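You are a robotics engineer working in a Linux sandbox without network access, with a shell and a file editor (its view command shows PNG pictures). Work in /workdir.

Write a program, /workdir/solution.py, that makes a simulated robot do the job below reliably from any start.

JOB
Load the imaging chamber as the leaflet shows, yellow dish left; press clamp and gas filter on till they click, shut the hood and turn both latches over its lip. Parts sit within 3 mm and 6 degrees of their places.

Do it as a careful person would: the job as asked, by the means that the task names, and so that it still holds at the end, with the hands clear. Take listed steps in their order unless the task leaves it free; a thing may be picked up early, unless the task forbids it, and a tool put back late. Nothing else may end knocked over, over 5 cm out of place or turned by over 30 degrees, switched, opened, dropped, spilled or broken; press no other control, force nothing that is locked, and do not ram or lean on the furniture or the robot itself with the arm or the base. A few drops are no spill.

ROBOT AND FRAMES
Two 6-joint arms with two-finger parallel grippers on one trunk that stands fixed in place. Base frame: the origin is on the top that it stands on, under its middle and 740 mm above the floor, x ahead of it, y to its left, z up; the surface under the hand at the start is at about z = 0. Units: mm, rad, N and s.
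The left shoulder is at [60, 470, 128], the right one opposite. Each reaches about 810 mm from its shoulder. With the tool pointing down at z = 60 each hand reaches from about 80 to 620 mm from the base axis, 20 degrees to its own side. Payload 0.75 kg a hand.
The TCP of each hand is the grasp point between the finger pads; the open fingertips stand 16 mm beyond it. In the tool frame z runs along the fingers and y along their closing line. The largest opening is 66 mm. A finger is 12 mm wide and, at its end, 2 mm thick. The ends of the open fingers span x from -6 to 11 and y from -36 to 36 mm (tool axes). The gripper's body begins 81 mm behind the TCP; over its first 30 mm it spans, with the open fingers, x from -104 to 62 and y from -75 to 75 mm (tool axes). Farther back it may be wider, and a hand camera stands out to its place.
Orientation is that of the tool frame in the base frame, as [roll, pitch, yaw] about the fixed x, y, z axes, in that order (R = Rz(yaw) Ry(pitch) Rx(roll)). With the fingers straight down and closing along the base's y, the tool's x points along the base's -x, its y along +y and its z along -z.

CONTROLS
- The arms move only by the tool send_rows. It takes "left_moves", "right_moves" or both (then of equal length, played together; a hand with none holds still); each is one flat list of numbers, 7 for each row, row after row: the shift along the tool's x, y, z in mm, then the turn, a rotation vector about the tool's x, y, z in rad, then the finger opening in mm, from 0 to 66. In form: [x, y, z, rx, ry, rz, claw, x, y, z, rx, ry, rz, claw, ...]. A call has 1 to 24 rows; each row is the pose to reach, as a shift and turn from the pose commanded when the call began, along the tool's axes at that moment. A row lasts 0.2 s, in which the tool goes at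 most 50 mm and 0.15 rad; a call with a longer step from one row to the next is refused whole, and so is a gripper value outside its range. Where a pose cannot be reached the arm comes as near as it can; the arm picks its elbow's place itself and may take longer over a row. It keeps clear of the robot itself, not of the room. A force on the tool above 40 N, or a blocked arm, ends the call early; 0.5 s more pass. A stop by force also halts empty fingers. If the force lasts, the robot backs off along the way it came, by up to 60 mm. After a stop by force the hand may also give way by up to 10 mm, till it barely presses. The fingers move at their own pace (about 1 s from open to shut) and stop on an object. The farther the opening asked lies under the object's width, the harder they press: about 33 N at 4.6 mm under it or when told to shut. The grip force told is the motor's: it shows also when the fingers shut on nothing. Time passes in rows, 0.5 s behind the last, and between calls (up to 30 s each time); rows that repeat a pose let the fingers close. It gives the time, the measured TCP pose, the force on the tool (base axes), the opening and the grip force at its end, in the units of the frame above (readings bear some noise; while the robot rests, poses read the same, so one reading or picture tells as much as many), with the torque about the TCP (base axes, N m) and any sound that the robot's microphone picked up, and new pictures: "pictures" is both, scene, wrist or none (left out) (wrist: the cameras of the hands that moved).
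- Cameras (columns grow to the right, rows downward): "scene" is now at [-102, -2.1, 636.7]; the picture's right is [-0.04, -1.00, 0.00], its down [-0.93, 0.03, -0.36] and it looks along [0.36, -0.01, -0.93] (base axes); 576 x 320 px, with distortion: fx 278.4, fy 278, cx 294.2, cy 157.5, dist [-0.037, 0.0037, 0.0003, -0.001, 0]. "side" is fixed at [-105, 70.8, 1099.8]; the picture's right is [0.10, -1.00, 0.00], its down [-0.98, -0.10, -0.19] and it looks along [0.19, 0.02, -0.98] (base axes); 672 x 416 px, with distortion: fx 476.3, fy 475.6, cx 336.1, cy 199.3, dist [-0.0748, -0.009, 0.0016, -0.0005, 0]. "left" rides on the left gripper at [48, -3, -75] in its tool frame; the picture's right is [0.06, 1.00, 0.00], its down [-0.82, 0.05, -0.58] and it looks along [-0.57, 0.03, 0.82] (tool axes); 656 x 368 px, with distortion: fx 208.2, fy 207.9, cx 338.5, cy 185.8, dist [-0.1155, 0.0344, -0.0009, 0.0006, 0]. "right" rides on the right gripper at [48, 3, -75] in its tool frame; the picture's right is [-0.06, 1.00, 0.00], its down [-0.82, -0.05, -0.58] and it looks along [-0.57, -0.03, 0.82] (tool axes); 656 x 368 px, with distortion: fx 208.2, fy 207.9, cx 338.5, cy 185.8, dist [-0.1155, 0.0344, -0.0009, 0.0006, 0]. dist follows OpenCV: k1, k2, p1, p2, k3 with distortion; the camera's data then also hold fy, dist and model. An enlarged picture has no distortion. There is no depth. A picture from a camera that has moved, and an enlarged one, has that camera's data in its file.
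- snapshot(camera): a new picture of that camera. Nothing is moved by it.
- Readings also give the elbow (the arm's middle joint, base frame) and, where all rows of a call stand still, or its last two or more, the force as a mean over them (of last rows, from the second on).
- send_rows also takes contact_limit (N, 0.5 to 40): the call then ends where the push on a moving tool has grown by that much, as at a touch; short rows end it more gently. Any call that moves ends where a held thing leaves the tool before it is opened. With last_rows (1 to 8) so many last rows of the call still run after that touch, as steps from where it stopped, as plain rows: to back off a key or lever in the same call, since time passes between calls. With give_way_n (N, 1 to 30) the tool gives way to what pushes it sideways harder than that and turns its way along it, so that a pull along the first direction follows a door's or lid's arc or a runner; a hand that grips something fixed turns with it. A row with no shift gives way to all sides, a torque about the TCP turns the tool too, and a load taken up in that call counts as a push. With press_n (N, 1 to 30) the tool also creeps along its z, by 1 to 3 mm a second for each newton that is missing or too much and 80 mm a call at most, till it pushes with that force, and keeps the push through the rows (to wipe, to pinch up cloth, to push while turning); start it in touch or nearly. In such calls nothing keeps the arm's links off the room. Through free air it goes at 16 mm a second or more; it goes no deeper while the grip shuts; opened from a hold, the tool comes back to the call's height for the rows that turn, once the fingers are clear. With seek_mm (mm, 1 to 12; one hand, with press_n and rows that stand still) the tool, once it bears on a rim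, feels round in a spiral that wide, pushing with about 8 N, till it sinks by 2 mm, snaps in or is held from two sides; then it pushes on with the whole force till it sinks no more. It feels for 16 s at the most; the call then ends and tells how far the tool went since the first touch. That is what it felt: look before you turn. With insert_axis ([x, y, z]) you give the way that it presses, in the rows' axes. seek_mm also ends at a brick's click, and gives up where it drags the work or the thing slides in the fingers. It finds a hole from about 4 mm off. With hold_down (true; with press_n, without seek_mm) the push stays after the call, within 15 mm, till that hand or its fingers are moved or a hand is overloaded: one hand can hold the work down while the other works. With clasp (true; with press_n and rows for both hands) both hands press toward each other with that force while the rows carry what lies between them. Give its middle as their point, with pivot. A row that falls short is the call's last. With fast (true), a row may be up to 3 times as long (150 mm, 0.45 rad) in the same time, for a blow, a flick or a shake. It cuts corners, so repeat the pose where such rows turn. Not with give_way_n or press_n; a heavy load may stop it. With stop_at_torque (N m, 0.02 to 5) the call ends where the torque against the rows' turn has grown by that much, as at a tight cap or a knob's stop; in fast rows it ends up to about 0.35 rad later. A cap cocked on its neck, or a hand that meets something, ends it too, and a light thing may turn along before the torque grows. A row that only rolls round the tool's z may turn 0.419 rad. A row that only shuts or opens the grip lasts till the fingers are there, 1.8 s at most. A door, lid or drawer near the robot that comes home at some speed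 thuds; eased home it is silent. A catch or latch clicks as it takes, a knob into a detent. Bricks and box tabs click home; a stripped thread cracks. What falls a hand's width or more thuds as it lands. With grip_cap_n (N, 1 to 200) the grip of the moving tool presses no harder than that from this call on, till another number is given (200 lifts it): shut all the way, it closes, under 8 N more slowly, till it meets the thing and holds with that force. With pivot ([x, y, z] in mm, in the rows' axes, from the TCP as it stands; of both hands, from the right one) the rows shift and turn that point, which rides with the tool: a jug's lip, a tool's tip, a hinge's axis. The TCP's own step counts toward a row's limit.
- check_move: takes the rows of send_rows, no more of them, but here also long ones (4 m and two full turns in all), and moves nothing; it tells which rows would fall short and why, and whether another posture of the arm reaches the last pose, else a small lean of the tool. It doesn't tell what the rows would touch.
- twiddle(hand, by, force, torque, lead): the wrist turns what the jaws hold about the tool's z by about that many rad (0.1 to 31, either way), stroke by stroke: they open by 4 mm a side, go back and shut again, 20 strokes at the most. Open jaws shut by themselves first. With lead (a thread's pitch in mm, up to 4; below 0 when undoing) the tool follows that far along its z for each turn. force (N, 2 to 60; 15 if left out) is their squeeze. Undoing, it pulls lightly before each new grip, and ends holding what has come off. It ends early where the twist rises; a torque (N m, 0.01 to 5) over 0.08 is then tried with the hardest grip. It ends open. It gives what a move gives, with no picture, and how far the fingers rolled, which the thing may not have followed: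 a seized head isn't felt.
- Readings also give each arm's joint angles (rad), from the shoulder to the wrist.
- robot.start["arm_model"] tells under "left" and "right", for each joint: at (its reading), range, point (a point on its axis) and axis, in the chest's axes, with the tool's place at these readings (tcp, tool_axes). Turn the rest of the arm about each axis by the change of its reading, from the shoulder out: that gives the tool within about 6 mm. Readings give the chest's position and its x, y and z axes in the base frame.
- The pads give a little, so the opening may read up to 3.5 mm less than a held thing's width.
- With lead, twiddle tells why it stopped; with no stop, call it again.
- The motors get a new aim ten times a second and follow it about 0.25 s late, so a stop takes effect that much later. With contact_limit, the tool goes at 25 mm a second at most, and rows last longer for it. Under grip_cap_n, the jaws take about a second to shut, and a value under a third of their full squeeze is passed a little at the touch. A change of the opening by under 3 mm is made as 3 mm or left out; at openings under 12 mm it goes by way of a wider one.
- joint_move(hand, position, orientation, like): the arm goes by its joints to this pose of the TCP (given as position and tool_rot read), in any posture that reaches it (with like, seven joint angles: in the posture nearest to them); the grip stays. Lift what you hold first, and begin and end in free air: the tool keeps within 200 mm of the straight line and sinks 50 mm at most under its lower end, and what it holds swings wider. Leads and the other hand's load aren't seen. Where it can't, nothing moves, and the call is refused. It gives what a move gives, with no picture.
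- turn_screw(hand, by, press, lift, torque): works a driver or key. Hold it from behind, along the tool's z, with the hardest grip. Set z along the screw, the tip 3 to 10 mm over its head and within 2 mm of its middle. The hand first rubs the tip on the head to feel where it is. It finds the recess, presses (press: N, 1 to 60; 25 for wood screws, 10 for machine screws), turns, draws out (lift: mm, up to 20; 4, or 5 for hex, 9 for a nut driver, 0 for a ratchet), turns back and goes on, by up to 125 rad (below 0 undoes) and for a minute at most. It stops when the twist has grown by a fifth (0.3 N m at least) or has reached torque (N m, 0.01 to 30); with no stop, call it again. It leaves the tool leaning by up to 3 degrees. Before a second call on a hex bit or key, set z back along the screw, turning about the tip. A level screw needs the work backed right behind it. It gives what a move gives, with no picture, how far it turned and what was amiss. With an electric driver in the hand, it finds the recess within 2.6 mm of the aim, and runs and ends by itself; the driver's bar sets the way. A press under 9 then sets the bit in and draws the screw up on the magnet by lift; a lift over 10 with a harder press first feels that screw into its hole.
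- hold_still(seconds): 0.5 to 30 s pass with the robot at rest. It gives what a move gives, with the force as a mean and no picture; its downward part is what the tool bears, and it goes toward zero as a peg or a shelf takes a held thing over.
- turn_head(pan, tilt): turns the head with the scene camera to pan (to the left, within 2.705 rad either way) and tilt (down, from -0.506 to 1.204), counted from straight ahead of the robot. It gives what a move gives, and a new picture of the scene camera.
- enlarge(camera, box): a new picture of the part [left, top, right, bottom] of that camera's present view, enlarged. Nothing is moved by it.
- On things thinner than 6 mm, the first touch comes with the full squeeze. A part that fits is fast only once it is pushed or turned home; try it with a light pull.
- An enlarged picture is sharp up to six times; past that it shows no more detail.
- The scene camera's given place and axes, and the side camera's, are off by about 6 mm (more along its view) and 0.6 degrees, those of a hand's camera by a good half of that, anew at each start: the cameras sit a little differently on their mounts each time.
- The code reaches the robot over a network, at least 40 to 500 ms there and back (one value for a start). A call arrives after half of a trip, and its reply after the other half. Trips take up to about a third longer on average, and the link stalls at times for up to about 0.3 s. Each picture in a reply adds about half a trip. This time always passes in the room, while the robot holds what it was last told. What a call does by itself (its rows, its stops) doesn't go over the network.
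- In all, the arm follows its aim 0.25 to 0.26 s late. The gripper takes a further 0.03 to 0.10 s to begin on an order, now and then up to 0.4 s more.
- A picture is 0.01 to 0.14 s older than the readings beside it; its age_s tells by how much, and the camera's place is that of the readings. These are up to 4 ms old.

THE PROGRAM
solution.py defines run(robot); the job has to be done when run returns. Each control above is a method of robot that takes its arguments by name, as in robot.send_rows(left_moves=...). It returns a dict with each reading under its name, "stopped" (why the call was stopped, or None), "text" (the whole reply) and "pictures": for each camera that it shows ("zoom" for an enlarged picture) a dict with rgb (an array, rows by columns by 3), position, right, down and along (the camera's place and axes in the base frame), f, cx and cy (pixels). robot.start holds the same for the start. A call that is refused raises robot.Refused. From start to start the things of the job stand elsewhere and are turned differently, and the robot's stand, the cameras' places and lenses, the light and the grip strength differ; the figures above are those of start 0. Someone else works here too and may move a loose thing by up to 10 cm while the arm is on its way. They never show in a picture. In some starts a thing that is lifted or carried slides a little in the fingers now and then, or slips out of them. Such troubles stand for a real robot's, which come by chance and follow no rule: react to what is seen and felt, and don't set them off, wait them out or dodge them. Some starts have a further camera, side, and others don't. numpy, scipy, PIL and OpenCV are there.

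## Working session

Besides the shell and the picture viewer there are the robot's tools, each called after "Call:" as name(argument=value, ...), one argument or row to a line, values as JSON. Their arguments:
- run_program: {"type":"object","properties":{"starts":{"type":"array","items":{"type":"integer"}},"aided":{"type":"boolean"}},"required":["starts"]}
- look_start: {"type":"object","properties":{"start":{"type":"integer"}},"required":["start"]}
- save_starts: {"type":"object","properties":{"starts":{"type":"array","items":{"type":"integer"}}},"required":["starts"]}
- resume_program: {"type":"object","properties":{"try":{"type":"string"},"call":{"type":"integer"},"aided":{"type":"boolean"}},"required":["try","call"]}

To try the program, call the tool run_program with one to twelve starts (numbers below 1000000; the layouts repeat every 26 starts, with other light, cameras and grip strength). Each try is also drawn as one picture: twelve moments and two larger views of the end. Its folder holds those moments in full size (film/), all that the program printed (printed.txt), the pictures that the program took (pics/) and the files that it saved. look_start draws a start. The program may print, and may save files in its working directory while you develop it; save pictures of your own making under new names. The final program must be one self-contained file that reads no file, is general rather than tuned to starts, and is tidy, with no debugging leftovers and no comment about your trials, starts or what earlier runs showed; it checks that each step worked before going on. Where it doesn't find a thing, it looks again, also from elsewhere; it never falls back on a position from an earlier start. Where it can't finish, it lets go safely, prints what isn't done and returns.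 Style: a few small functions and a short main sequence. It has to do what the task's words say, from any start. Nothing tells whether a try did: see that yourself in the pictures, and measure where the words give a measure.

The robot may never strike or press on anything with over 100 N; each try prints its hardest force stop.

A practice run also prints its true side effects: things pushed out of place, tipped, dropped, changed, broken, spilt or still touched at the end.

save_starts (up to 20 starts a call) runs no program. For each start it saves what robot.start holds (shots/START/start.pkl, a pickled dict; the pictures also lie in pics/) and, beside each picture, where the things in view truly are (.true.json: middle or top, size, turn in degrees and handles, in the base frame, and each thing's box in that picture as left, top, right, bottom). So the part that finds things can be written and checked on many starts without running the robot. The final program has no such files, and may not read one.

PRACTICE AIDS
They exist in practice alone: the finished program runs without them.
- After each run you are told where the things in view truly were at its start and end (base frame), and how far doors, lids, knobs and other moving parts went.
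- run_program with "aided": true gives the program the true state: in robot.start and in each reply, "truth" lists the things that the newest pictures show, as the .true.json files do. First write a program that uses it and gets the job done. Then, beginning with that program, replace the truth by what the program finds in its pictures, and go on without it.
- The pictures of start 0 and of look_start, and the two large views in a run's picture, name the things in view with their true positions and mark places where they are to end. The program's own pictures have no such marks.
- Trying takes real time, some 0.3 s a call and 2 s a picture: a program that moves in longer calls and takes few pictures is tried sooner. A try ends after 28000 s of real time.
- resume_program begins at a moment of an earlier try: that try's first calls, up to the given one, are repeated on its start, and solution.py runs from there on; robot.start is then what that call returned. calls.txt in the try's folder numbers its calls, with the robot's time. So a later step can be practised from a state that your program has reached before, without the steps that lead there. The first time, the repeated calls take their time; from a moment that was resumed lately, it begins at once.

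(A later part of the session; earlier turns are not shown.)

View /workdir/pics/lay.png

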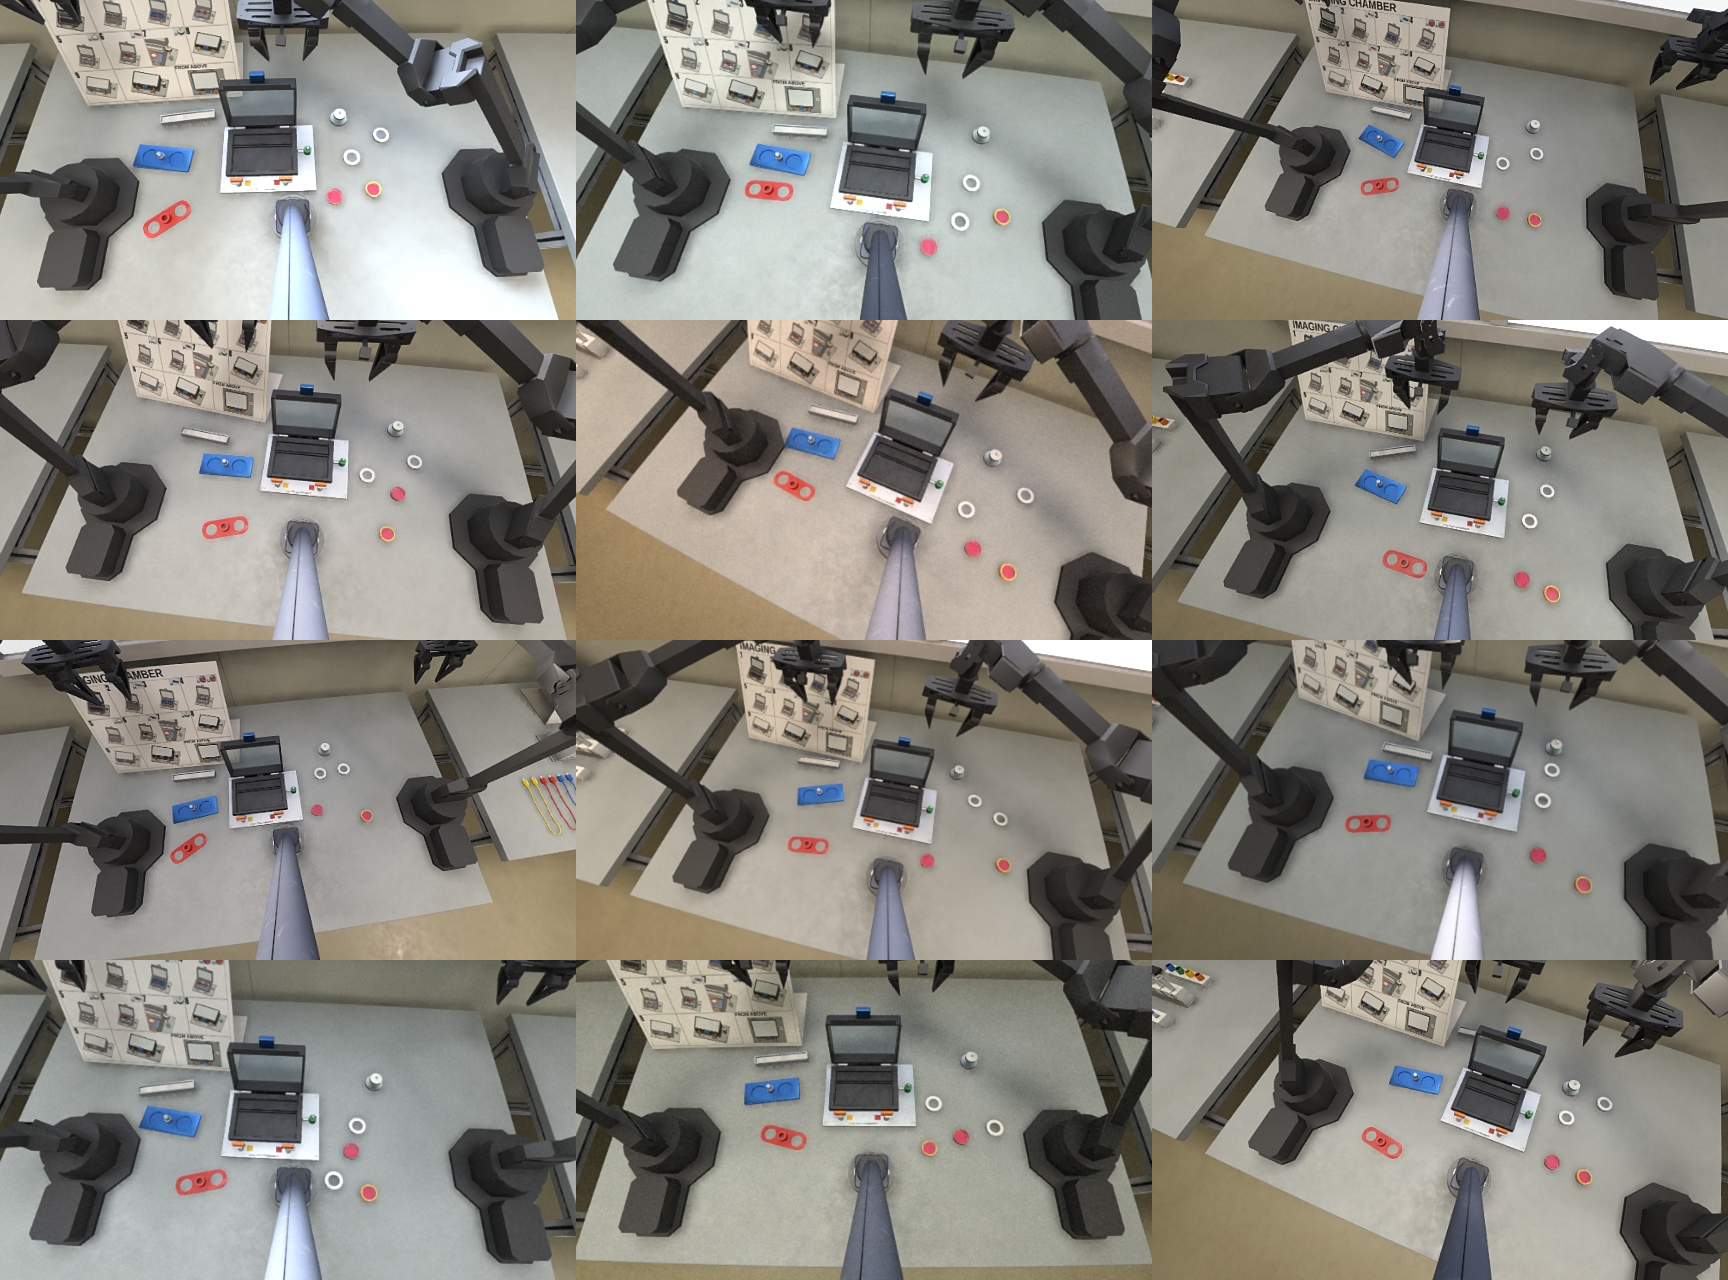

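```bash
cd /workdir; cat > solution.py <<'EOF'
import numpy as np, pickle
from scipy.spatial.transform import Rotation as Ro
def run(robot):
    # left arm out of the view
    rows=[]
    for i in range(1,9):
        rows += [0, 30*i, -5*i,0,0,0,66]
    r=robot.send_rows(left_moves=rows)
    r = robot.turn_head(pan=0.55, tilt=0.78)
    c=r['pictures']['scene']
    r = robot.enlarge(camera='scene', box=[200,80,400,230])
EOF
```

```text
(no output)
```

Call:
run_program(
  starts=[0],
  aided=true,
)

```text
start 0: the program ran to its end; ended at 4 s after 3 calls; force stops 0; side effects: none; picture: runs/003_start0/film.png
truly, at the start (base frame, mm): wick trough middle [270.0, 264.0, 10.0], turned -84.0 degrees; dish carrier middle [160.0, 316.0, 17.0], turned -97.0 degrees; imaging dish middle [65.0, -191.0, 7.0], turned -87.0 degrees; dish cover middle [148.0, -149.0, 5.0], turned -57.0 degrees; imaging dish middle [51.0, -98.0, 7.0], turned -87.0 degrees; dish cover middle [208.0, -230.0, 5.0], turned -61.0 degrees; dish clamp middle [10.0, 288.0, 8.0], turned -57.0 degrees; gas filter middle [260.0, -126.0, 24.0], turned -76.0 degrees; chamber hood middle [266.0, 70.0, 85.0], turned to 105.0 degrees (shut 0.0, open 105.0); leaflet middle [423.0, 340.0, 133.0], turned -88.0 degrees; filter peg middle [260.0, -126.0, 7.0], turned -76.0 degrees; right hood latch middle [87.0, 14.0, 38.0], turned to 0.0 degrees (shut 90.0, open 0.0); left hood latch middle [87.0, 126.0, 38.0], turned to 0.0 degrees (shut 90.0, open 0.0)
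truly, at the end (base frame, mm): wick trough middle [270.0, 264.0, 10.0], turned -84.0 degrees; dish carrier middle [160.0, 316.0, 17.0], turned -97.0 degrees; imaging dish middle [65.0, -191.0, 7.0], turned -87.0 degrees; dish cover middle [148.0, -149.0, 5.0], turned -57.0 degrees; imaging dish middle [51.0, -98.0, 7.0], turned -87.0 degrees; dish cover middle [208.0, -230.0, 5.0], turned -61.0 degrees; dish clamp middle [10.0, 288.0, 8.0], turned -57.0 degrees; gas filter middle [260.0, -126.0, 24.0], turned -76.0 degrees; chamber hood middle [266.0, 70.0, 85.0], turned to 105.0 degrees (shut 0.0, open 105.0); filter peg middle [260.0, -126.0, 7.0], turned -76.0 degrees; right hood latch middle [87.0, 14.0, 38.0], turned to 0.0 degrees (shut 90.0, open 0.0); left hood latch middle [87.0, 126.0, 38.0], turned to 0.0 degrees (shut 90.0, open 0.0); leaflet middle [423.0, 340.0, 133.0], turned -88.0 degrees
truly, parts that move: chamber hood turns from 0 (shut) to 105 (open) degrees: 105 at the start, 105 to 105 on the way, 105 at the end; right hood latch turns from 90 (shut) to 0 (open) degrees: 0 at the start, 0 to 0 on the way, 0 at the end; left hood latch turns from 90 (shut) to 0 (open) degrees: 0 at the start, 0 to 0 on the way, 0 at the end
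```

```bash
cd /workdir; ls runs/003_start0/pics; cat runs/003_start0/pics/003_zoom.json
```

```text
000_left.json
000_left.png
000_right.json
000_right.png
000_scene.json
000_scene.png
000_side.json
000_side.png
002_scene.json
002_scene.png
003_zoom.json
003_zoom.png
{"position": [-86.9, 44.7, 667.3], "right": [0.5216, -0.8532, 0.0], "down": [-0.6004, -0.3671, -0.7104], "along": [0.6061, 0.3706, -0.7038], "f": 588.0, "cx": 275.1, "cy": 165.3, "age_s": 0.141}
```

View /workdir/runs/003_start0/pics/003_zoom.png

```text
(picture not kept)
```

```bash
mkdir -p /workdir/dev; cd /workdir/dev; cat > base.py <<'EOF'
import numpy as np, pickle, cv2
from scipy.spatial.transform import Rotation as Ro
np.set_printoptions(precision=2, suppress=True, linewidth=200)
DOWN=np.array([[-1.,0,0],[0,1,0],[0,0,-1]])
def Rz(a): return Ro.from_euler('z',a).as_matrix()
def Ry(a): return Ro.from_euler('y',a).as_matrix()
def Rx(a): return Ro.from_euler('x',a).as_matrix()
def rpy(v): return Ro.from_euler('xyz',v).as_matrix()
class Arm:
    def __init__(s,robot,side):
        s.robot=robot; s.side=side; s.r=robot.start
        s.p=np.array(s.r[side+'_position'],float); s.R=rpy(s.r[side+'_tool_rot']); s.claw=s.r[side+'_opening']
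    @property
    def pos(s): return np.array(s.r[s.side+'_position'],float)
    @property
    def rot(s): return rpy(s.r[s.side+'_tool_rot'])
    @property
    def force(s): return np.array(s.r[s.side+'_wrist_force'],float)
    def go(s,p=None,R=None,claw=None,step=30,rstep=0.12,hold=0,**kw):
        p=s.p if p is None else np.array(p,float); R=s.R if R is None else R
        claw=s.claw if claw is None else claw
        n=max(1,int(np.ceil(max(np.linalg.norm(p-s.p)/step, Ro.from_matrix(s.R.T@R).magnitude()/rstep))))
        p0,R0=s.p.copy(),s.R.copy(); rv=Ro.from_matrix(R0.T@R).as_rotvec()
        way=[(p0+(p-p0)*i/n, R0@Ro.from_rotvec(rv*i/n).as_matrix()) for i in range(1,n+1)]
        way+=[way[-1]]*hold
        while way:
            part,way=way[:24],way[24:]
            rows=[]
            for q,Q in part:
                rows+=list(s.R.T@(q-s.p))+list(Ro.from_matrix(s.R.T@Q).as_rotvec())+[claw]
            k=dict(kw)
            if way: k.pop('pictures',None)
            s.r=s.robot.send_rows(**{s.side+'_moves':[float(v) for v in rows]},**k)
            s.p,s.R=part[-1]; s.claw=claw
            if s.r['stopped']:
                print('stopped',s.r['stopped']); break
        return s.r
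def project(c,P):
    P=np.atleast_2d(P)-c['position']
    x=P@c['right']/(P@c['along']); y=P@c['down']/(P@c['along'])
    if 'dist' in c:
        k1,k2,p1,p2,k3=c['dist']; r2=x*x+y*y; g=1+k1*r2+k2*r2**2+k3*r2**3
        x,y=x*g+2*p1*x*y+p2*(r2+2*x*x), y*g+p1*(r2+2*y*y)+2*p2*x*y
    return np.stack([c['cx']+c['f']*x, c['cy']+c.get('fy',c['f'])*y],-1)
def zoom_at(robot,name,c,P,times):
    u,v=project(c,P)[0]; h,w=c['rgb'].shape[:2]
    a,b=w/times/2,h/times/2
    u=np.clip(u,a,w-a); v=np.clip(v,b,h-b)
    return robot.enlarge(camera=name,box=[float(u-a),float(v-b),float(u+a),float(v+b)])['pictures']['zoom']
EOF
cat > e1.py <<'EOF'
def run(robot):
    L=Arm(robot,'left')
    # leaflet: bottom edge near x=330, top x=~430
    r=L.go([250,340,260],Ry(-0.45)@DOWN,pictures='wrist',hold=2)
    c=r['pictures']['left']
    print(r['text'])
    h,w=c['rgb'].shape[:2]
    for v in range(10,150,45):
        for u in range(130,520,95):
            robot.enlarge(camera='left',box=[u,v,u+110,v+62])
EOF
cat > build.sh <<'EOF'
#!/bin/bash
cd /workdir/dev; cat "$@" > ../solution.py
EOF
chmod +x build.sh; 
cat > e1.py <<'EOF'
def run(robot):
    L=Arm(robot,'left')
    r=L.go([250,340,240],Ry(-1.3)@DOWN,pictures='both',hold=2)
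    c=r['pictures']['left']
    print(r['text'])
EOF
./build.sh base.py e1.py
```

```text
(no output)
```

Call:
run_program(
  starts=[0],
)

```text
start 0: the program ran to its end; ended at 4 s after 1 calls; force stops 0; side effects: none; picture: runs/004_start0/film.png
truly, at the start (base frame, mm): wick trough middle [270.0, 264.0, 10.0], turned -84.0 degrees; dish carrier middle [160.0, 316.0, 17.0], turned -97.0 degrees; imaging dish middle [65.0, -191.0, 7.0], turned -87.0 degrees; dish cover middle [148.0, -149.0, 5.0], turned -57.0 degrees; imaging dish middle [51.0, -98.0, 7.0], turned -87.0 degrees; dish cover middle [208.0, -230.0, 5.0], turned -61.0 degrees; dish clamp middle [10.0, 288.0, 8.0], turned -57.0 degrees; gas filter middle [260.0, -126.0, 24.0], turned -76.0 degrees; chamber hood middle [266.0, 70.0, 85.0], turned to 105.0 degrees (shut 0.0, open 105.0); leaflet middle [423.0, 340.0, 133.0], turned -88.0 degrees; filter peg middle [260.0, -126.0, 7.0], turned -76.0 degrees; right hood latch middle [87.0, 14.0, 38.0], turned to 0.0 degrees (shut 90.0, open 0.0); left hood latch middle [87.0, 126.0, 38.0], turned to 0.0 degrees (shut 90.0, open 0.0)
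truly, at the end (base frame, mm): wick trough middle [270.0, 264.0, 10.0], turned -84.0 degrees; dish carrier middle [160.0, 316.0, 17.0], turned -97.0 degrees; imaging dish middle [65.0, -191.0, 7.0], turned -87.0 degrees; dish cover middle [148.0, -149.0, 5.0], turned -57.0 degrees; imaging dish middle [51.0, -98.0, 7.0], turned -87.0 degrees; dish cover middle [208.0, -230.0, 5.0], turned -61.0 degrees; dish clamp middle [10.0, 288.0, 8.0], turned -57.0 degrees; gas filter middle [260.0, -126.0, 24.0], turned -76.0 degrees; chamber hood middle [266.0, 70.0, 85.0], turned to 105.0 degrees (shut 0.0, open 105.0); leaflet middle [423.0, 340.0, 133.0], turned -88.0 degrees; filter peg middle [260.0, -126.0, 7.0], turned -76.0 degrees; right hood latch middle [87.0, 14.0, 38.0], turned to 0.0 degrees (shut 90.0, open 0.0); left hood latch middle [87.0, 126.0, 38.0], turned to 0.0 degrees (shut 90.0, open 0.0)
truly, parts that move: chamber hood turns from 0 (shut) to 105 (open) degrees: 105 at the start, 105 to 105 on the way, 105 at the end; right hood latch turns from 90 (shut) to 0 (open) degrees: 0 at the start, 0 to 0 on the way, 0 at the end; left hood latch turns from 90 (shut) to 0 (open) degrees: 0 at the start, 0 to 0 on the way, 0 at the end
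t: 3.2
left_position: [251.1, 340.1, 240.6]
left_tool_rot: [-3.129, 1.302, -3.131]
left_wrist_force: [1.6, -0.6, 4.3]
left_mean force: [1.18, -1.34, 4.07]
left_wrist_torque: [-0.04, 0.25, -0.22]
left_opening: 66.0
left_gripper_force: 0.1
left_joint angles: [1.581, -0.724, 0.0, 2.628, -1.312, 1.491, 1.899]
left_elbow: [61.9, 624.1, 392.0]
right_position: [288.4, 5.1, 223.0]
right_tool_rot: [-3.131, -0.005, -3.138]
right_wrist_force: [-2.1, -4.6, -0.1]
right_mean force: [-2.36, -4.69, -0.23]
right_wrist_torque: [0.25, -0.06, -0.01]
right_opening: 66.0
right_gripper_force: 0.0
right_joint angles: [1.122, 0.85, 0.0, 0.23, 0.002, 2.073, 1.119]
right_elbow: [174.8, -232.1, 281.0]
left joints allow a turn about the tool's z of: [4.887, -1.047]
chest position: [0.0, -0.0, 128.1]
chest axes: [[1.0, 0.0, 0.0], [0.0, 1.0, 0.0], [0.0, 0.0, 1.0]]
head pan, tilt: [-0.037, 1.201]
```

View /workdir/runs/004_start0/pics/001_left.png

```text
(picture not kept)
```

```bash
cd /workdir/dev; cat > e1.py <<'EOF'
def run(robot):
    L=Arm(robot,'left')
    def P(col,h):
        y=340+210-col*105; 
        return np.array([330+135*h, y, 265*h])
    for h,tilt,pos in [(0.72,-0.8,[290,340,270]),(0.44,-0.7,[250,340,200]),(0.16,-0.55,[215,340,150])]:
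        r=L.go(pos,Ry(tilt)@DOWN,pictures='wrist',hold=2)
        c=r['pictures']['left']
        cols=[0.5,1.5,2.5,3.5] if h>0.2 else [0.5,1.75,3.25]
        for col in cols:
            zoom_at(robot,'left',c,P(col,h),3.3)
EOF
./build.sh base.py e1.py
```

```text
(no output)
```

Call:
run_program(
  starts=[0],
  aided=true,
)

```text
start 0: the program ran to its end; ended at 10 s after 14 calls; force stops 0; side effects: none; picture: runs/005_start0/film.png
truly, at the start (base frame, mm): wick trough middle [270.0, 264.0, 10.0], turned -84.0 degrees; dish carrier middle [160.0, 316.0, 17.0], turned -97.0 degrees; imaging dish middle [65.0, -191.0, 7.0], turned -87.0 degrees; dish cover middle [148.0, -149.0, 5.0], turned -57.0 degrees; imaging dish middle [51.0, -98.0, 7.0], turned -87.0 degrees; dish cover middle [208.0, -230.0, 5.0], turned -61.0 degrees; dish clamp middle [10.0, 288.0, 8.0], turned -57.0 degrees; gas filter middle [260.0, -126.0, 24.0], turned -76.0 degrees; chamber hood middle [266.0, 70.0, 85.0], turned to 105.0 degrees (shut 0.0, open 105.0); leaflet middle [423.0, 340.0, 133.0], turned -88.0 degrees; filter peg middle [260.0, -126.0, 7.0], turned -76.0 degrees; right hood latch middle [87.0, 14.0, 38.0], turned to 0.0 degrees (shut 90.0, open 0.0); left hood latch middle [87.0, 126.0, 38.0], turned to 0.0 degrees (shut 90.0, open 0.0)
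truly, at the end (base frame, mm): wick trough middle [270.0, 264.0, 10.0], turned -84.0 degrees; dish carrier middle [160.0, 316.0, 17.0], turned -97.0 degrees; imaging dish middle [65.0, -191.0, 7.0], turned -87.0 degrees; dish cover middle [148.0, -149.0, 5.0], turned -57.0 degrees; imaging dish middle [51.0, -98.0, 7.0], turned -87.0 degrees; dish cover middle [208.0, -230.0, 5.0], turned -61.0 degrees; dish clamp middle [10.0, 288.0, 8.0], turned -57.0 degrees; gas filter middle [260.0, -126.0, 24.0], turned -76.0 degrees; chamber hood middle [266.0, 70.0, 85.0], turned to 105.0 degrees (shut 0.0, open 105.0); leaflet middle [423.0, 340.0, 133.0], turned -88.0 degrees; filter peg middle [260.0, -126.0, 7.0], turned -76.0 degrees; left hood latch middle [87.0, 126.0, 38.0], turned to 0.0 degrees (shut 90.0, open 0.0); right hood latch middle [87.0, 14.0, 38.0], turned to 0.0 degrees (shut 90.0, open 0.0)
truly, parts that move: chamber hood turns from 0 (shut) to 105 (open) degrees: 105 at the start, 105 to 105 on the way, 105 at the end; right hood latch turns from 90 (shut) to 0 (open) degrees: 0 at the start, 0 to 0 on the way, 0 at the end; left hood latch turns from 90 (shut) to 0 (open) degrees: 0 at the start, 0 to 0 on the way, 0 at the end
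```

```bash
cd /workdir; cat > dev/mont.py <<'EOF'
import sys,cv2,numpy as np,glob
# usage: mont.py out cols scale rot files...
out,cols,sc,rot=sys.argv[1],int(sys.argv[2]),float(sys.argv[3]),int(sys.argv[4])
fs=sys.argv[5:]
ims=[]
for f in fs:
    im=cv2.imread(f)
    if rot and 'scene' not in f and 'side' not in f: im=im[::-1,::-1].copy()
    im=cv2.resize(im,(int(656*sc),int(368*sc)),interpolation=cv2.INTER_AREA if sc<1 else cv2.INTER_CUBIC)
    cv2.putText(im,f.split('/')[-1][:-4],(3,14),cv2.FONT_HERSHEY_SIMPLEX,0.45,(0,255,255),1)
    ims.append(im)
while len(ims)%cols: ims.append(np.zeros_like(ims[0]))
cv2.imwrite(out,np.vstack([np.hstack(ims[i:i+cols]) for i in range(0,len(ims),cols)]))
EOF
python3 dev/mont.py pics/m.png 3 1 1 runs/005_start0/pics/*zoom.png
```

```text
(no output)
```

View /workdir/pics/m.png

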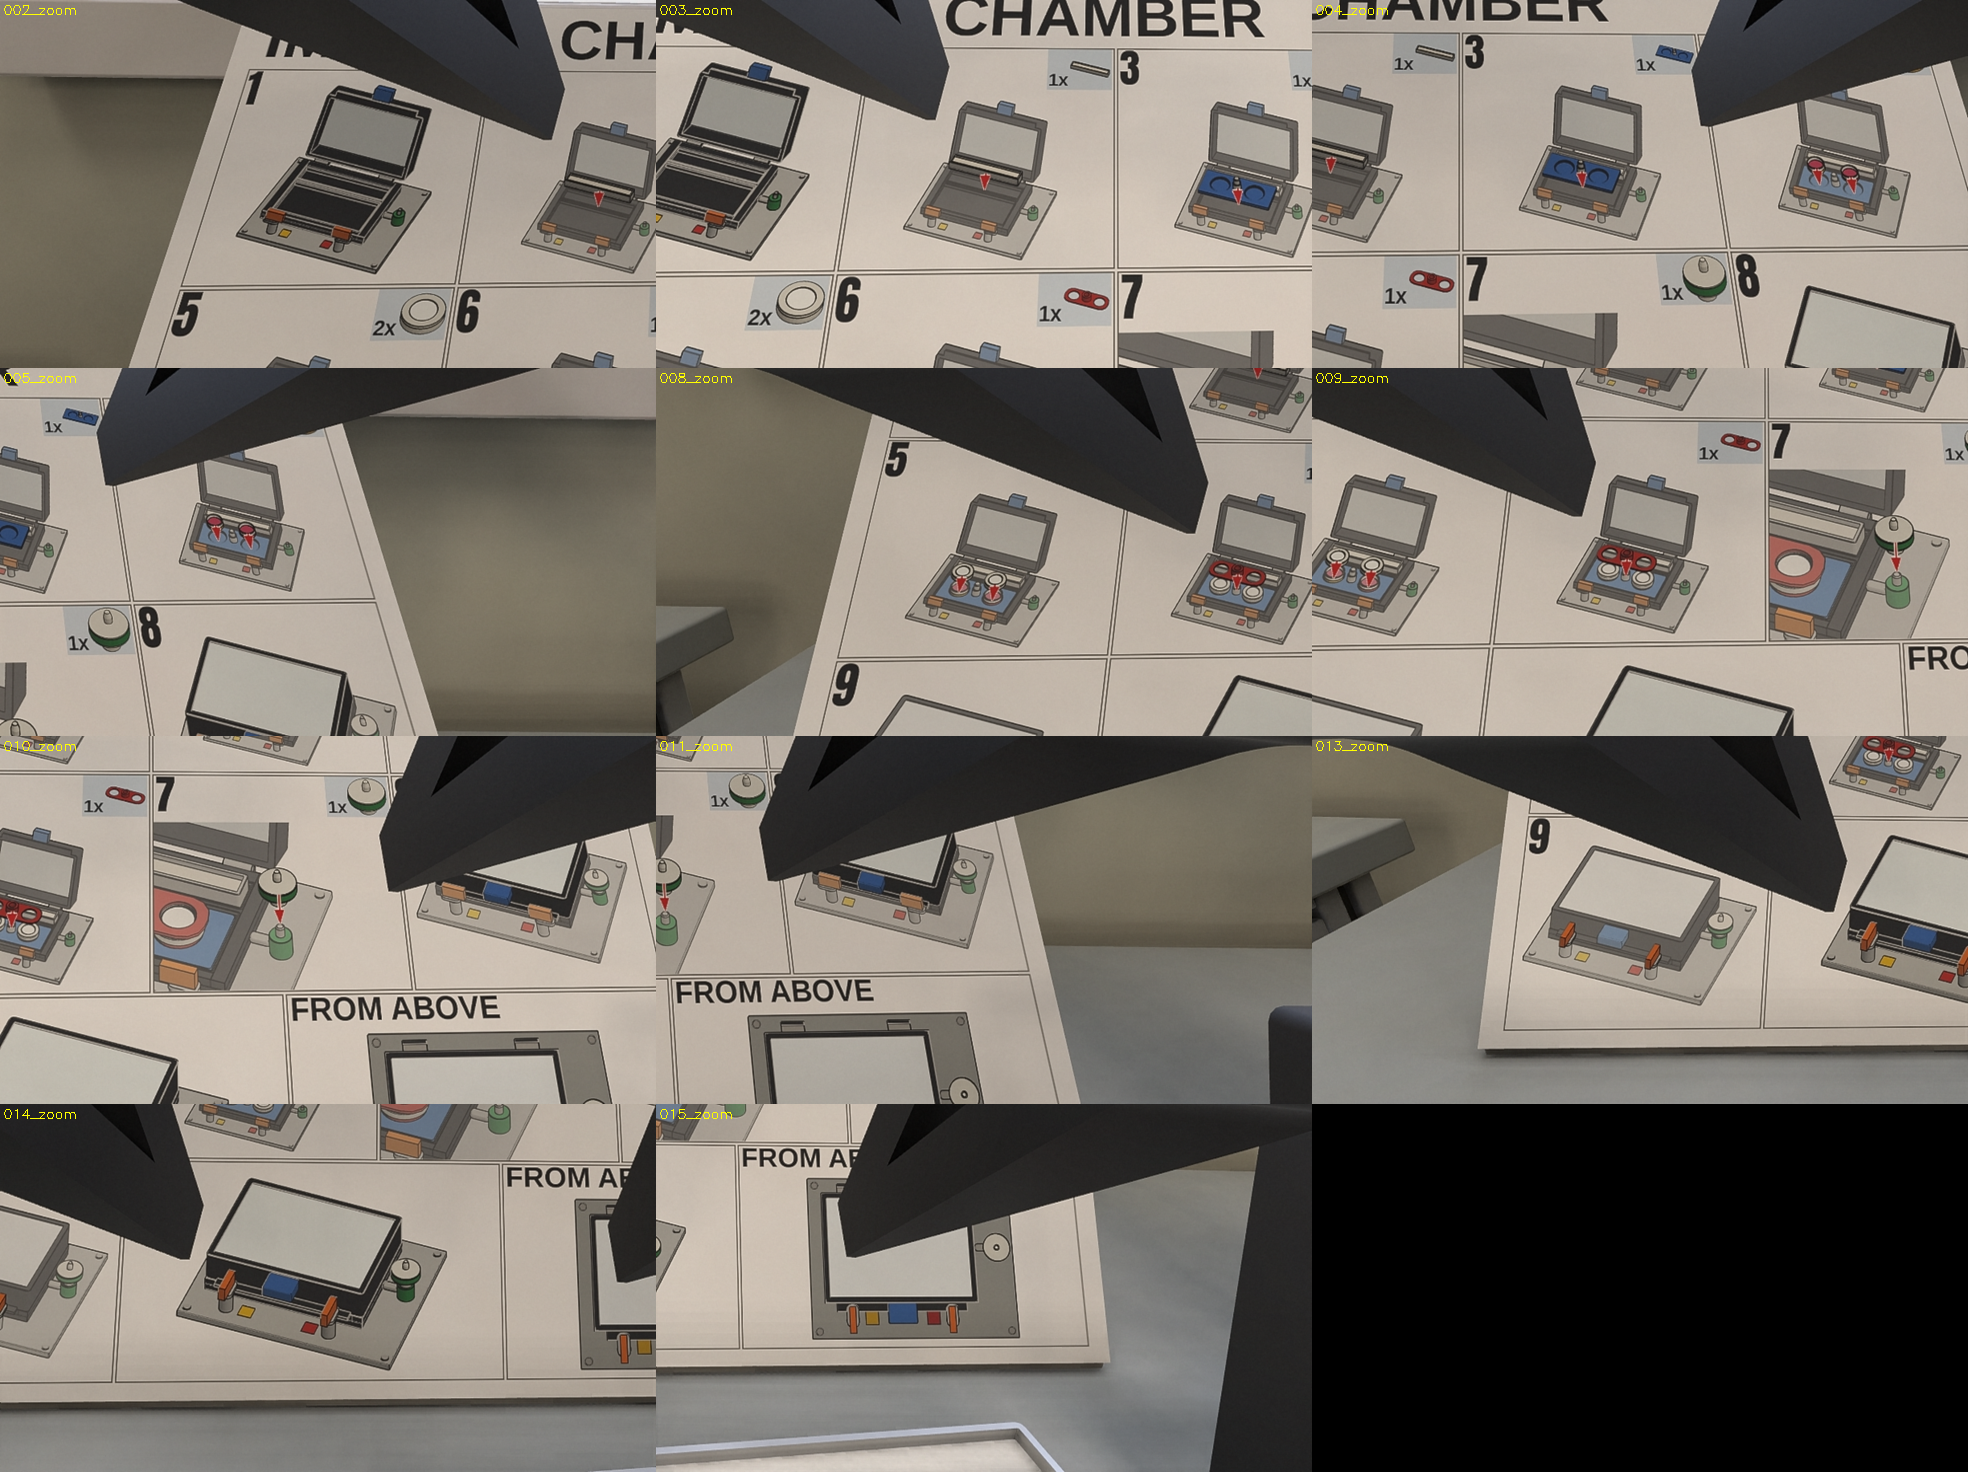

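```bash
cd /workdir/dev; cat > e1.py <<'EOF'
def run(robot):
    L=Arm(robot,'left'); R=Arm(robot,'right')
    T=robot.start['truth']
    c=robot.start['pictures']['scene']
    zoom_at(robot,'scene',c,[160,70,10],3)
    zoom_at(robot,'scene',c,[100,70,10],6)
    zoom_at(robot,'scene',c,[190,70,10],6)
    zoom_at(robot,'scene',c,[160,0,10],6)
    zoom_at(robot,'scene',c,[266,70,100],5)
    for t in T:
        if t['name'] in('wick trough','dish carrier','imaging dish','dish cover','dish clamp','gas filter'):
            zoom_at(robot,'scene',c,t['centre'],6)
EOF
./build.sh base.py e1.py
```

```text
(no output)
```

Call:
run_program(
  starts=[0],
  aided=true,
)

```text
start 0: the program ran to its end; ended at 4 s after 13 calls; force stops 0; side effects: none; picture: runs/006_start0/film.png
truly, at the start (base frame, mm): wick trough middle [270.0, 264.0, 10.0], turned -84.0 degrees; dish carrier middle [160.0, 316.0, 17.0], turned -97.0 degrees; imaging dish middle [65.0, -191.0, 7.0], turned -87.0 degrees; dish cover middle [148.0, -149.0, 5.0], turned -57.0 degrees; imaging dish middle [51.0, -98.0, 7.0], turned -87.0 degrees; dish cover middle [208.0, -230.0, 5.0], turned -61.0 degrees; dish clamp middle [10.0, 288.0, 8.0], turned -57.0 degrees; gas filter middle [260.0, -126.0, 24.0], turned -76.0 degrees; chamber hood middle [266.0, 70.0, 85.0], turned to 105.0 degrees (shut 0.0, open 105.0); leaflet middle [423.0, 340.0, 133.0], turned -88.0 degrees; filter peg middle [260.0, -126.0, 7.0], turned -76.0 degrees; right hood latch middle [87.0, 14.0, 38.0], turned to 0.0 degrees (shut 90.0, open 0.0); left hood latch middle [87.0, 126.0, 38.0], turned to 0.0 degrees (shut 90.0, open 0.0)
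truly, at the end (base frame, mm): wick trough middle [270.0, 264.0, 10.0], turned -84.0 degrees; dish carrier middle [160.0, 316.0, 17.0], turned -97.0 degrees; imaging dish middle [65.0, -191.0, 7.0], turned -87.0 degrees; dish cover middle [148.0, -149.0, 5.0], turned -57.0 degrees; imaging dish middle [51.0, -98.0, 7.0], turned -87.0 degrees; dish cover middle [208.0, -230.0, 5.0], turned -61.0 degrees; dish clamp middle [10.0, 288.0, 8.0], turned -57.0 degrees; gas filter middle [260.0, -126.0, 24.0], turned -76.0 degrees; chamber hood middle [266.0, 70.0, 85.0], turned to 105.0 degrees (shut 0.0, open 105.0); leaflet middle [423.0, 340.0, 133.0], turned -88.0 degrees; filter peg middle [260.0, -126.0, 7.0], turned -76.0 degrees; right hood latch middle [87.0, 14.0, 38.0], turned to 0.0 degrees (shut 90.0, open 0.0); left hood latch middle [87.0, 126.0, 38.0], turned to 0.0 degrees (shut 90.0, open 0.0)
truly, parts that move: chamber hood turns from 0 (shut) to 105 (open) degrees: 105 at the start, 105 to 105 on the way, 105 at the end; right hood latch turns from 90 (shut) to 0 (open) degrees: 0 at the start, 0 to 0 on the way, 0 at the end; left hood latch turns from 90 (shut) to 0 (open) degrees: 0 at the start, 0 to 0 on the way, 0 at the end
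```

```bash
cd /workdir; python3 dev/mont.py pics/m.png 3 1 0 $(ls runs/006_start0/pics/*zoom.png | grep -v 011_)
```

```text
(no output)
```

View /workdir/pics/m.png

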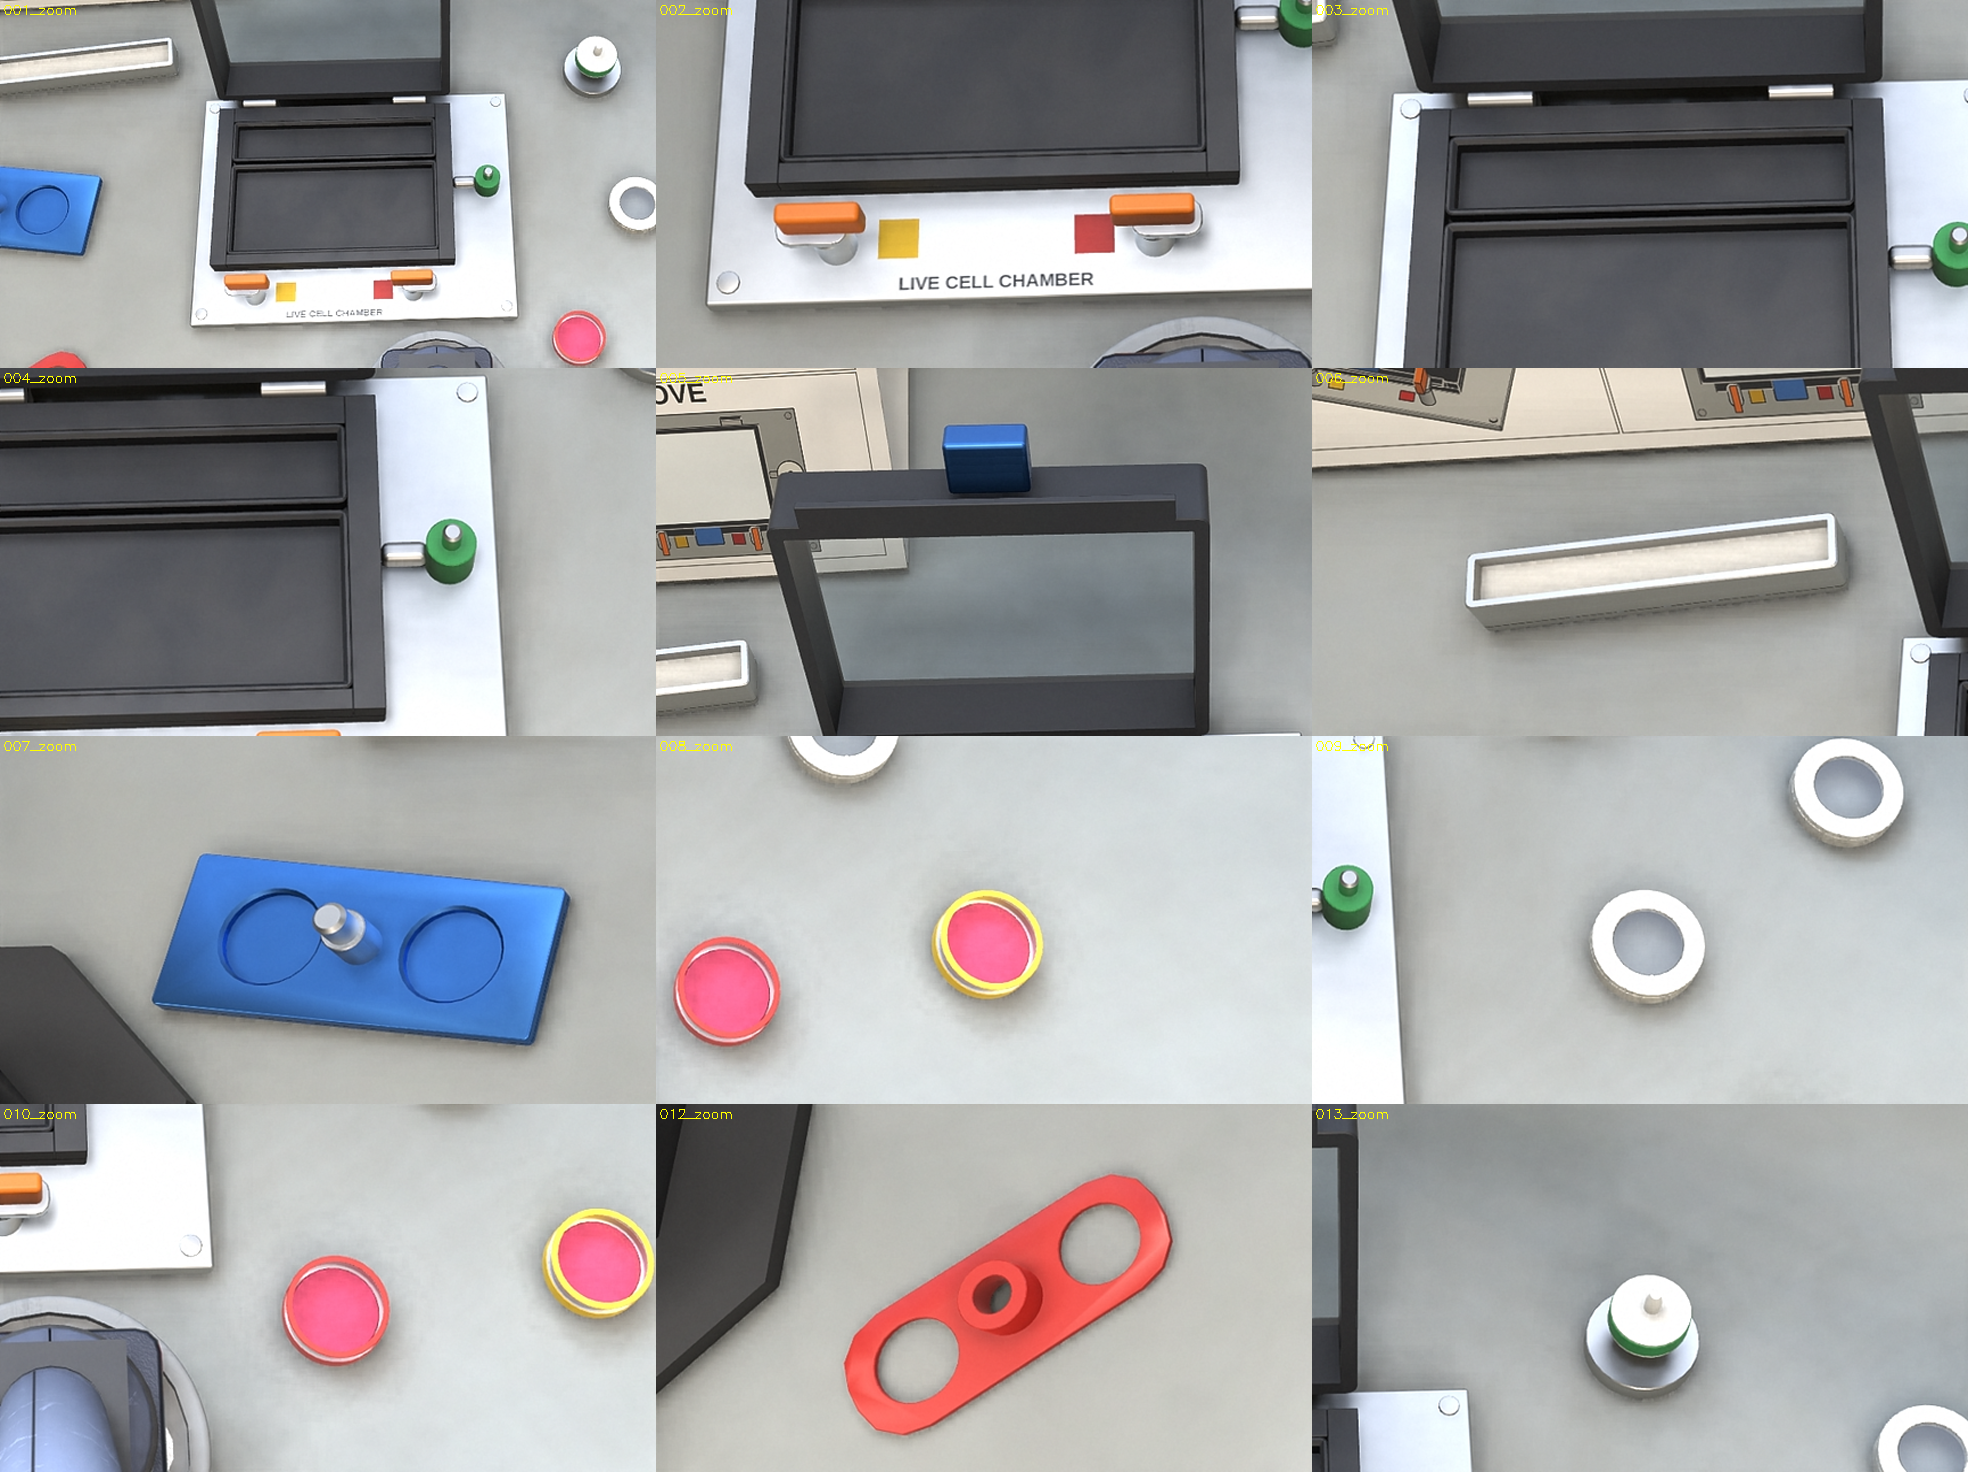

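```bash
cd /workdir/dev; cat > e1.py <<'EOF'
def run(robot):
    L=Arm(robot,'left'); R=Arm(robot,'right')
    r=robot.turn_head(pan=0,tilt=0.75); c=r['pictures']['scene']
    R.go([288,5,330])
    zoom_at(robot,'scene',c,R.pos+[0,0,70],3)
    R.go(R=Rz(-np.pi/2)@DOWN)
    zoom_at(robot,'scene',c,R.pos+[0,0,70],3)
    # left camera looks at right gripper horizontally
    Rl=Rz(-np.pi/2)@Ry(-0.96)@DOWN
    r=L.go([288,260,380],Rl,pictures='wrist',hold=2)
    c=r['pictures']['left']; print(r['text'])
    zoom_at(robot,'left',c,R.pos+[0,0,70],2.2)
    R.go(R=DOWN,hold=2)
    zoom_at(robot,'left',c,R.pos+[0,0,70],2.2)
    R.go(claw=24,hold=5)
    zoom_at(robot,'left',c,R.pos+[0,0,20],6)
    R.go(R=Rz(-np.pi/2)@DOWN,hold=2)
    zoom_at(robot,'left',c,R.pos+[0,0,70],2.2)
    zoom_at(robot,'left',c,R.pos+[0,0,20],6)
    print(R.r['text'])
EOF
./build.sh base.py e1.py
```

```text
(no output)
```

Call:
run_program(
  starts=[0],
  aided=true,
)

```text
start 0: the program ran to its end; ended at 23 s after 14 calls; force stops 0; side effects: none; picture: runs/007_start0/film.png
truly, at the start (base frame, mm): wick trough middle [270.0, 264.0, 10.0], turned -84.0 degrees; dish carrier middle [160.0, 316.0, 17.0], turned -97.0 degrees; imaging dish middle [65.0, -191.0, 7.0], turned -87.0 degrees; dish cover middle [148.0, -149.0, 5.0], turned -57.0 degrees; imaging dish middle [51.0, -98.0, 7.0], turned -87.0 degrees; dish cover middle [208.0, -230.0, 5.0], turned -61.0 degrees; dish clamp middle [10.0, 288.0, 8.0], turned -57.0 degrees; gas filter middle [260.0, -126.0, 24.0], turned -76.0 degrees; chamber hood middle [266.0, 70.0, 85.0], turned to 105.0 degrees (shut 0.0, open 105.0); leaflet middle [423.0, 340.0, 133.0], turned -88.0 degrees; filter peg middle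 [260.0, -126.0, 7.0], turned -76.0 degrees; right hood latch middle [87.0, 14.0, 38.0], turned to 0.0 degrees (shut 90.0, open 0.0); left hood latch middle [87.0, 126.0, 38.0], turned to 0.0 degrees (shut 90.0, open 0.0)
truly, at the end (base frame, mm): wick trough middle [270.0, 264.0, 10.0], turned -84.0 degrees; dish carrier middle [160.0, 316.0, 17.0], turned -97.0 degrees; imaging dish middle [65.0, -191.0, 7.0], turned -87.0 degrees; dish cover middle [148.0, -149.0, 5.0], turned -57.0 degrees; imaging dish middle [51.0, -98.0, 7.0], turned -87.0 degrees; dish cover middle [208.0, -230.0, 5.0], turned -61.0 degrees; dish clamp middle [10.0, 288.0, 8.0], turned -57.0 degrees; gas filter middle [260.0, -126.0, 24.0], turned -76.0 degrees; chamber hood middle [266.0, 70.0, 85.0], turned to 105.0 degrees (shut 0.0, open 105.0); filter peg middle [260.0, -126.0, 7.0], turned -76.0 degrees; right hood latch middle [87.0, 14.0, 38.0], turned to 0.0 degrees (shut 90.0, open 0.0); left hood latch middle [87.0, 126.0, 38.0], turned to 0.0 degrees (shut 90.0, open 0.0); leaflet middle [423.0, 340.0, 133.0], turned -88.0 degrees
truly, parts that move: chamber hood turns from 0 (shut) to 105 (open) degrees: 105 at the start, 105 to 105 on the way, 105 at the end; right hood latch turns from 90 (shut) to 0 (open) degrees: 0 at the start, 0 to 0 on the way, 0 at the end; left hood latch turns from 90 (shut) to 0 (open) degrees: 0 at the start, 0 to 0 on the way, 0 at the end
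t: 10.8
left_position: [288.9, 261.8, 378.8]
left_tool_rot: [-3.141, 0.956, 1.578]
left_wrist_force: [-3.3, -0.5, -1.9]
left_mean force: [-4.1, -0.58, -3.5]
left_wrist_torque: [0.06, -0.17, 0.29]
left_opening: 66.0
left_gripper_force: 0.0
left_joint angles: [0.195, -0.394, 0.0, 1.744, 0.927, 1.538, -1.274]
left_elbow: [1.0, 482.0, 428.0]
right_position: [288.9, 4.4, 215.4]
right_tool_rot: [-3.136, 0.012, 1.573]
right_wrist_force: [6.1, 13.1, 3.2]
right_mean force: [6.41, 13.16, 3.47]
right_wrist_torque: [-0.17, 0.1, -0.01]
right_opening: 66.0
right_gripper_force: 0.0
right_joint angles: [1.122, 0.768, 0.0, 0.419, 0.0, 1.969, 2.69]
right_elbow: [169.0, -244.0, 302.9]
left joints allow a turn about the tool's z of: [1.745, -4.189]
chest position: [0.0, -0.0, 128.1]
chest axes: [[1.0, 0.0, 0.0], [0.0, 1.0, 0.0], [0.0, 0.0, 1.0]]
head pan, tilt: [-0.002, 0.752]
t: 22.3
left_position: [288.9, 261.7, 379.0]
left_tool_rot: [-3.14, 0.956, 1.578]
left_wrist_force: [-1.4, -0.5, -1.1]
left_mean force: [-1.68, -0.25, -1.15]
left_wrist_torque: [0.08, -0.12, 0.15]
left_opening: 66.0
left_gripper_force: 0.1
left_joint angles: [0.195, -0.394, 0.0, 1.742, 0.929, 1.539, -1.274]
left_elbow: [1.0, 482.0, 428.0]
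right_position: [288.7, 4.2, 214.4]
right_tool_rot: [-3.138, 0.009, 1.576]
right_wrist_force: [11.0, 22.5, 8.4]
right_mean force: [9.45, 19.88, 7.56]
right_wrist_torque: [-0.3, 0.07, -0.03]
right_opening: 24.0
right_gripper_force: 0.1
right_joint angles: [1.122, 0.75, 0.0, 0.456, 0.0, 1.944, 2.686]
right_elbow: [167.9, -245.9, 307.0]
right joints allow a turn about the tool's z of: [0.349, -5.76]
chest position: [0.0, -0.0, 128.1]
chest axes: [[1.0, 0.0, 0.0], [0.0, 1.0, 0.0], [0.0, 0.0, 1.0]]
head pan, tilt: [-0.002, 0.752]
```

```bash
cd /workdir; python3 dev/mont.py pics/m.png 3 1 0 $(ls runs/007_start0/pics/*.png | grep -v 000_)
```

```text
(no output)
```

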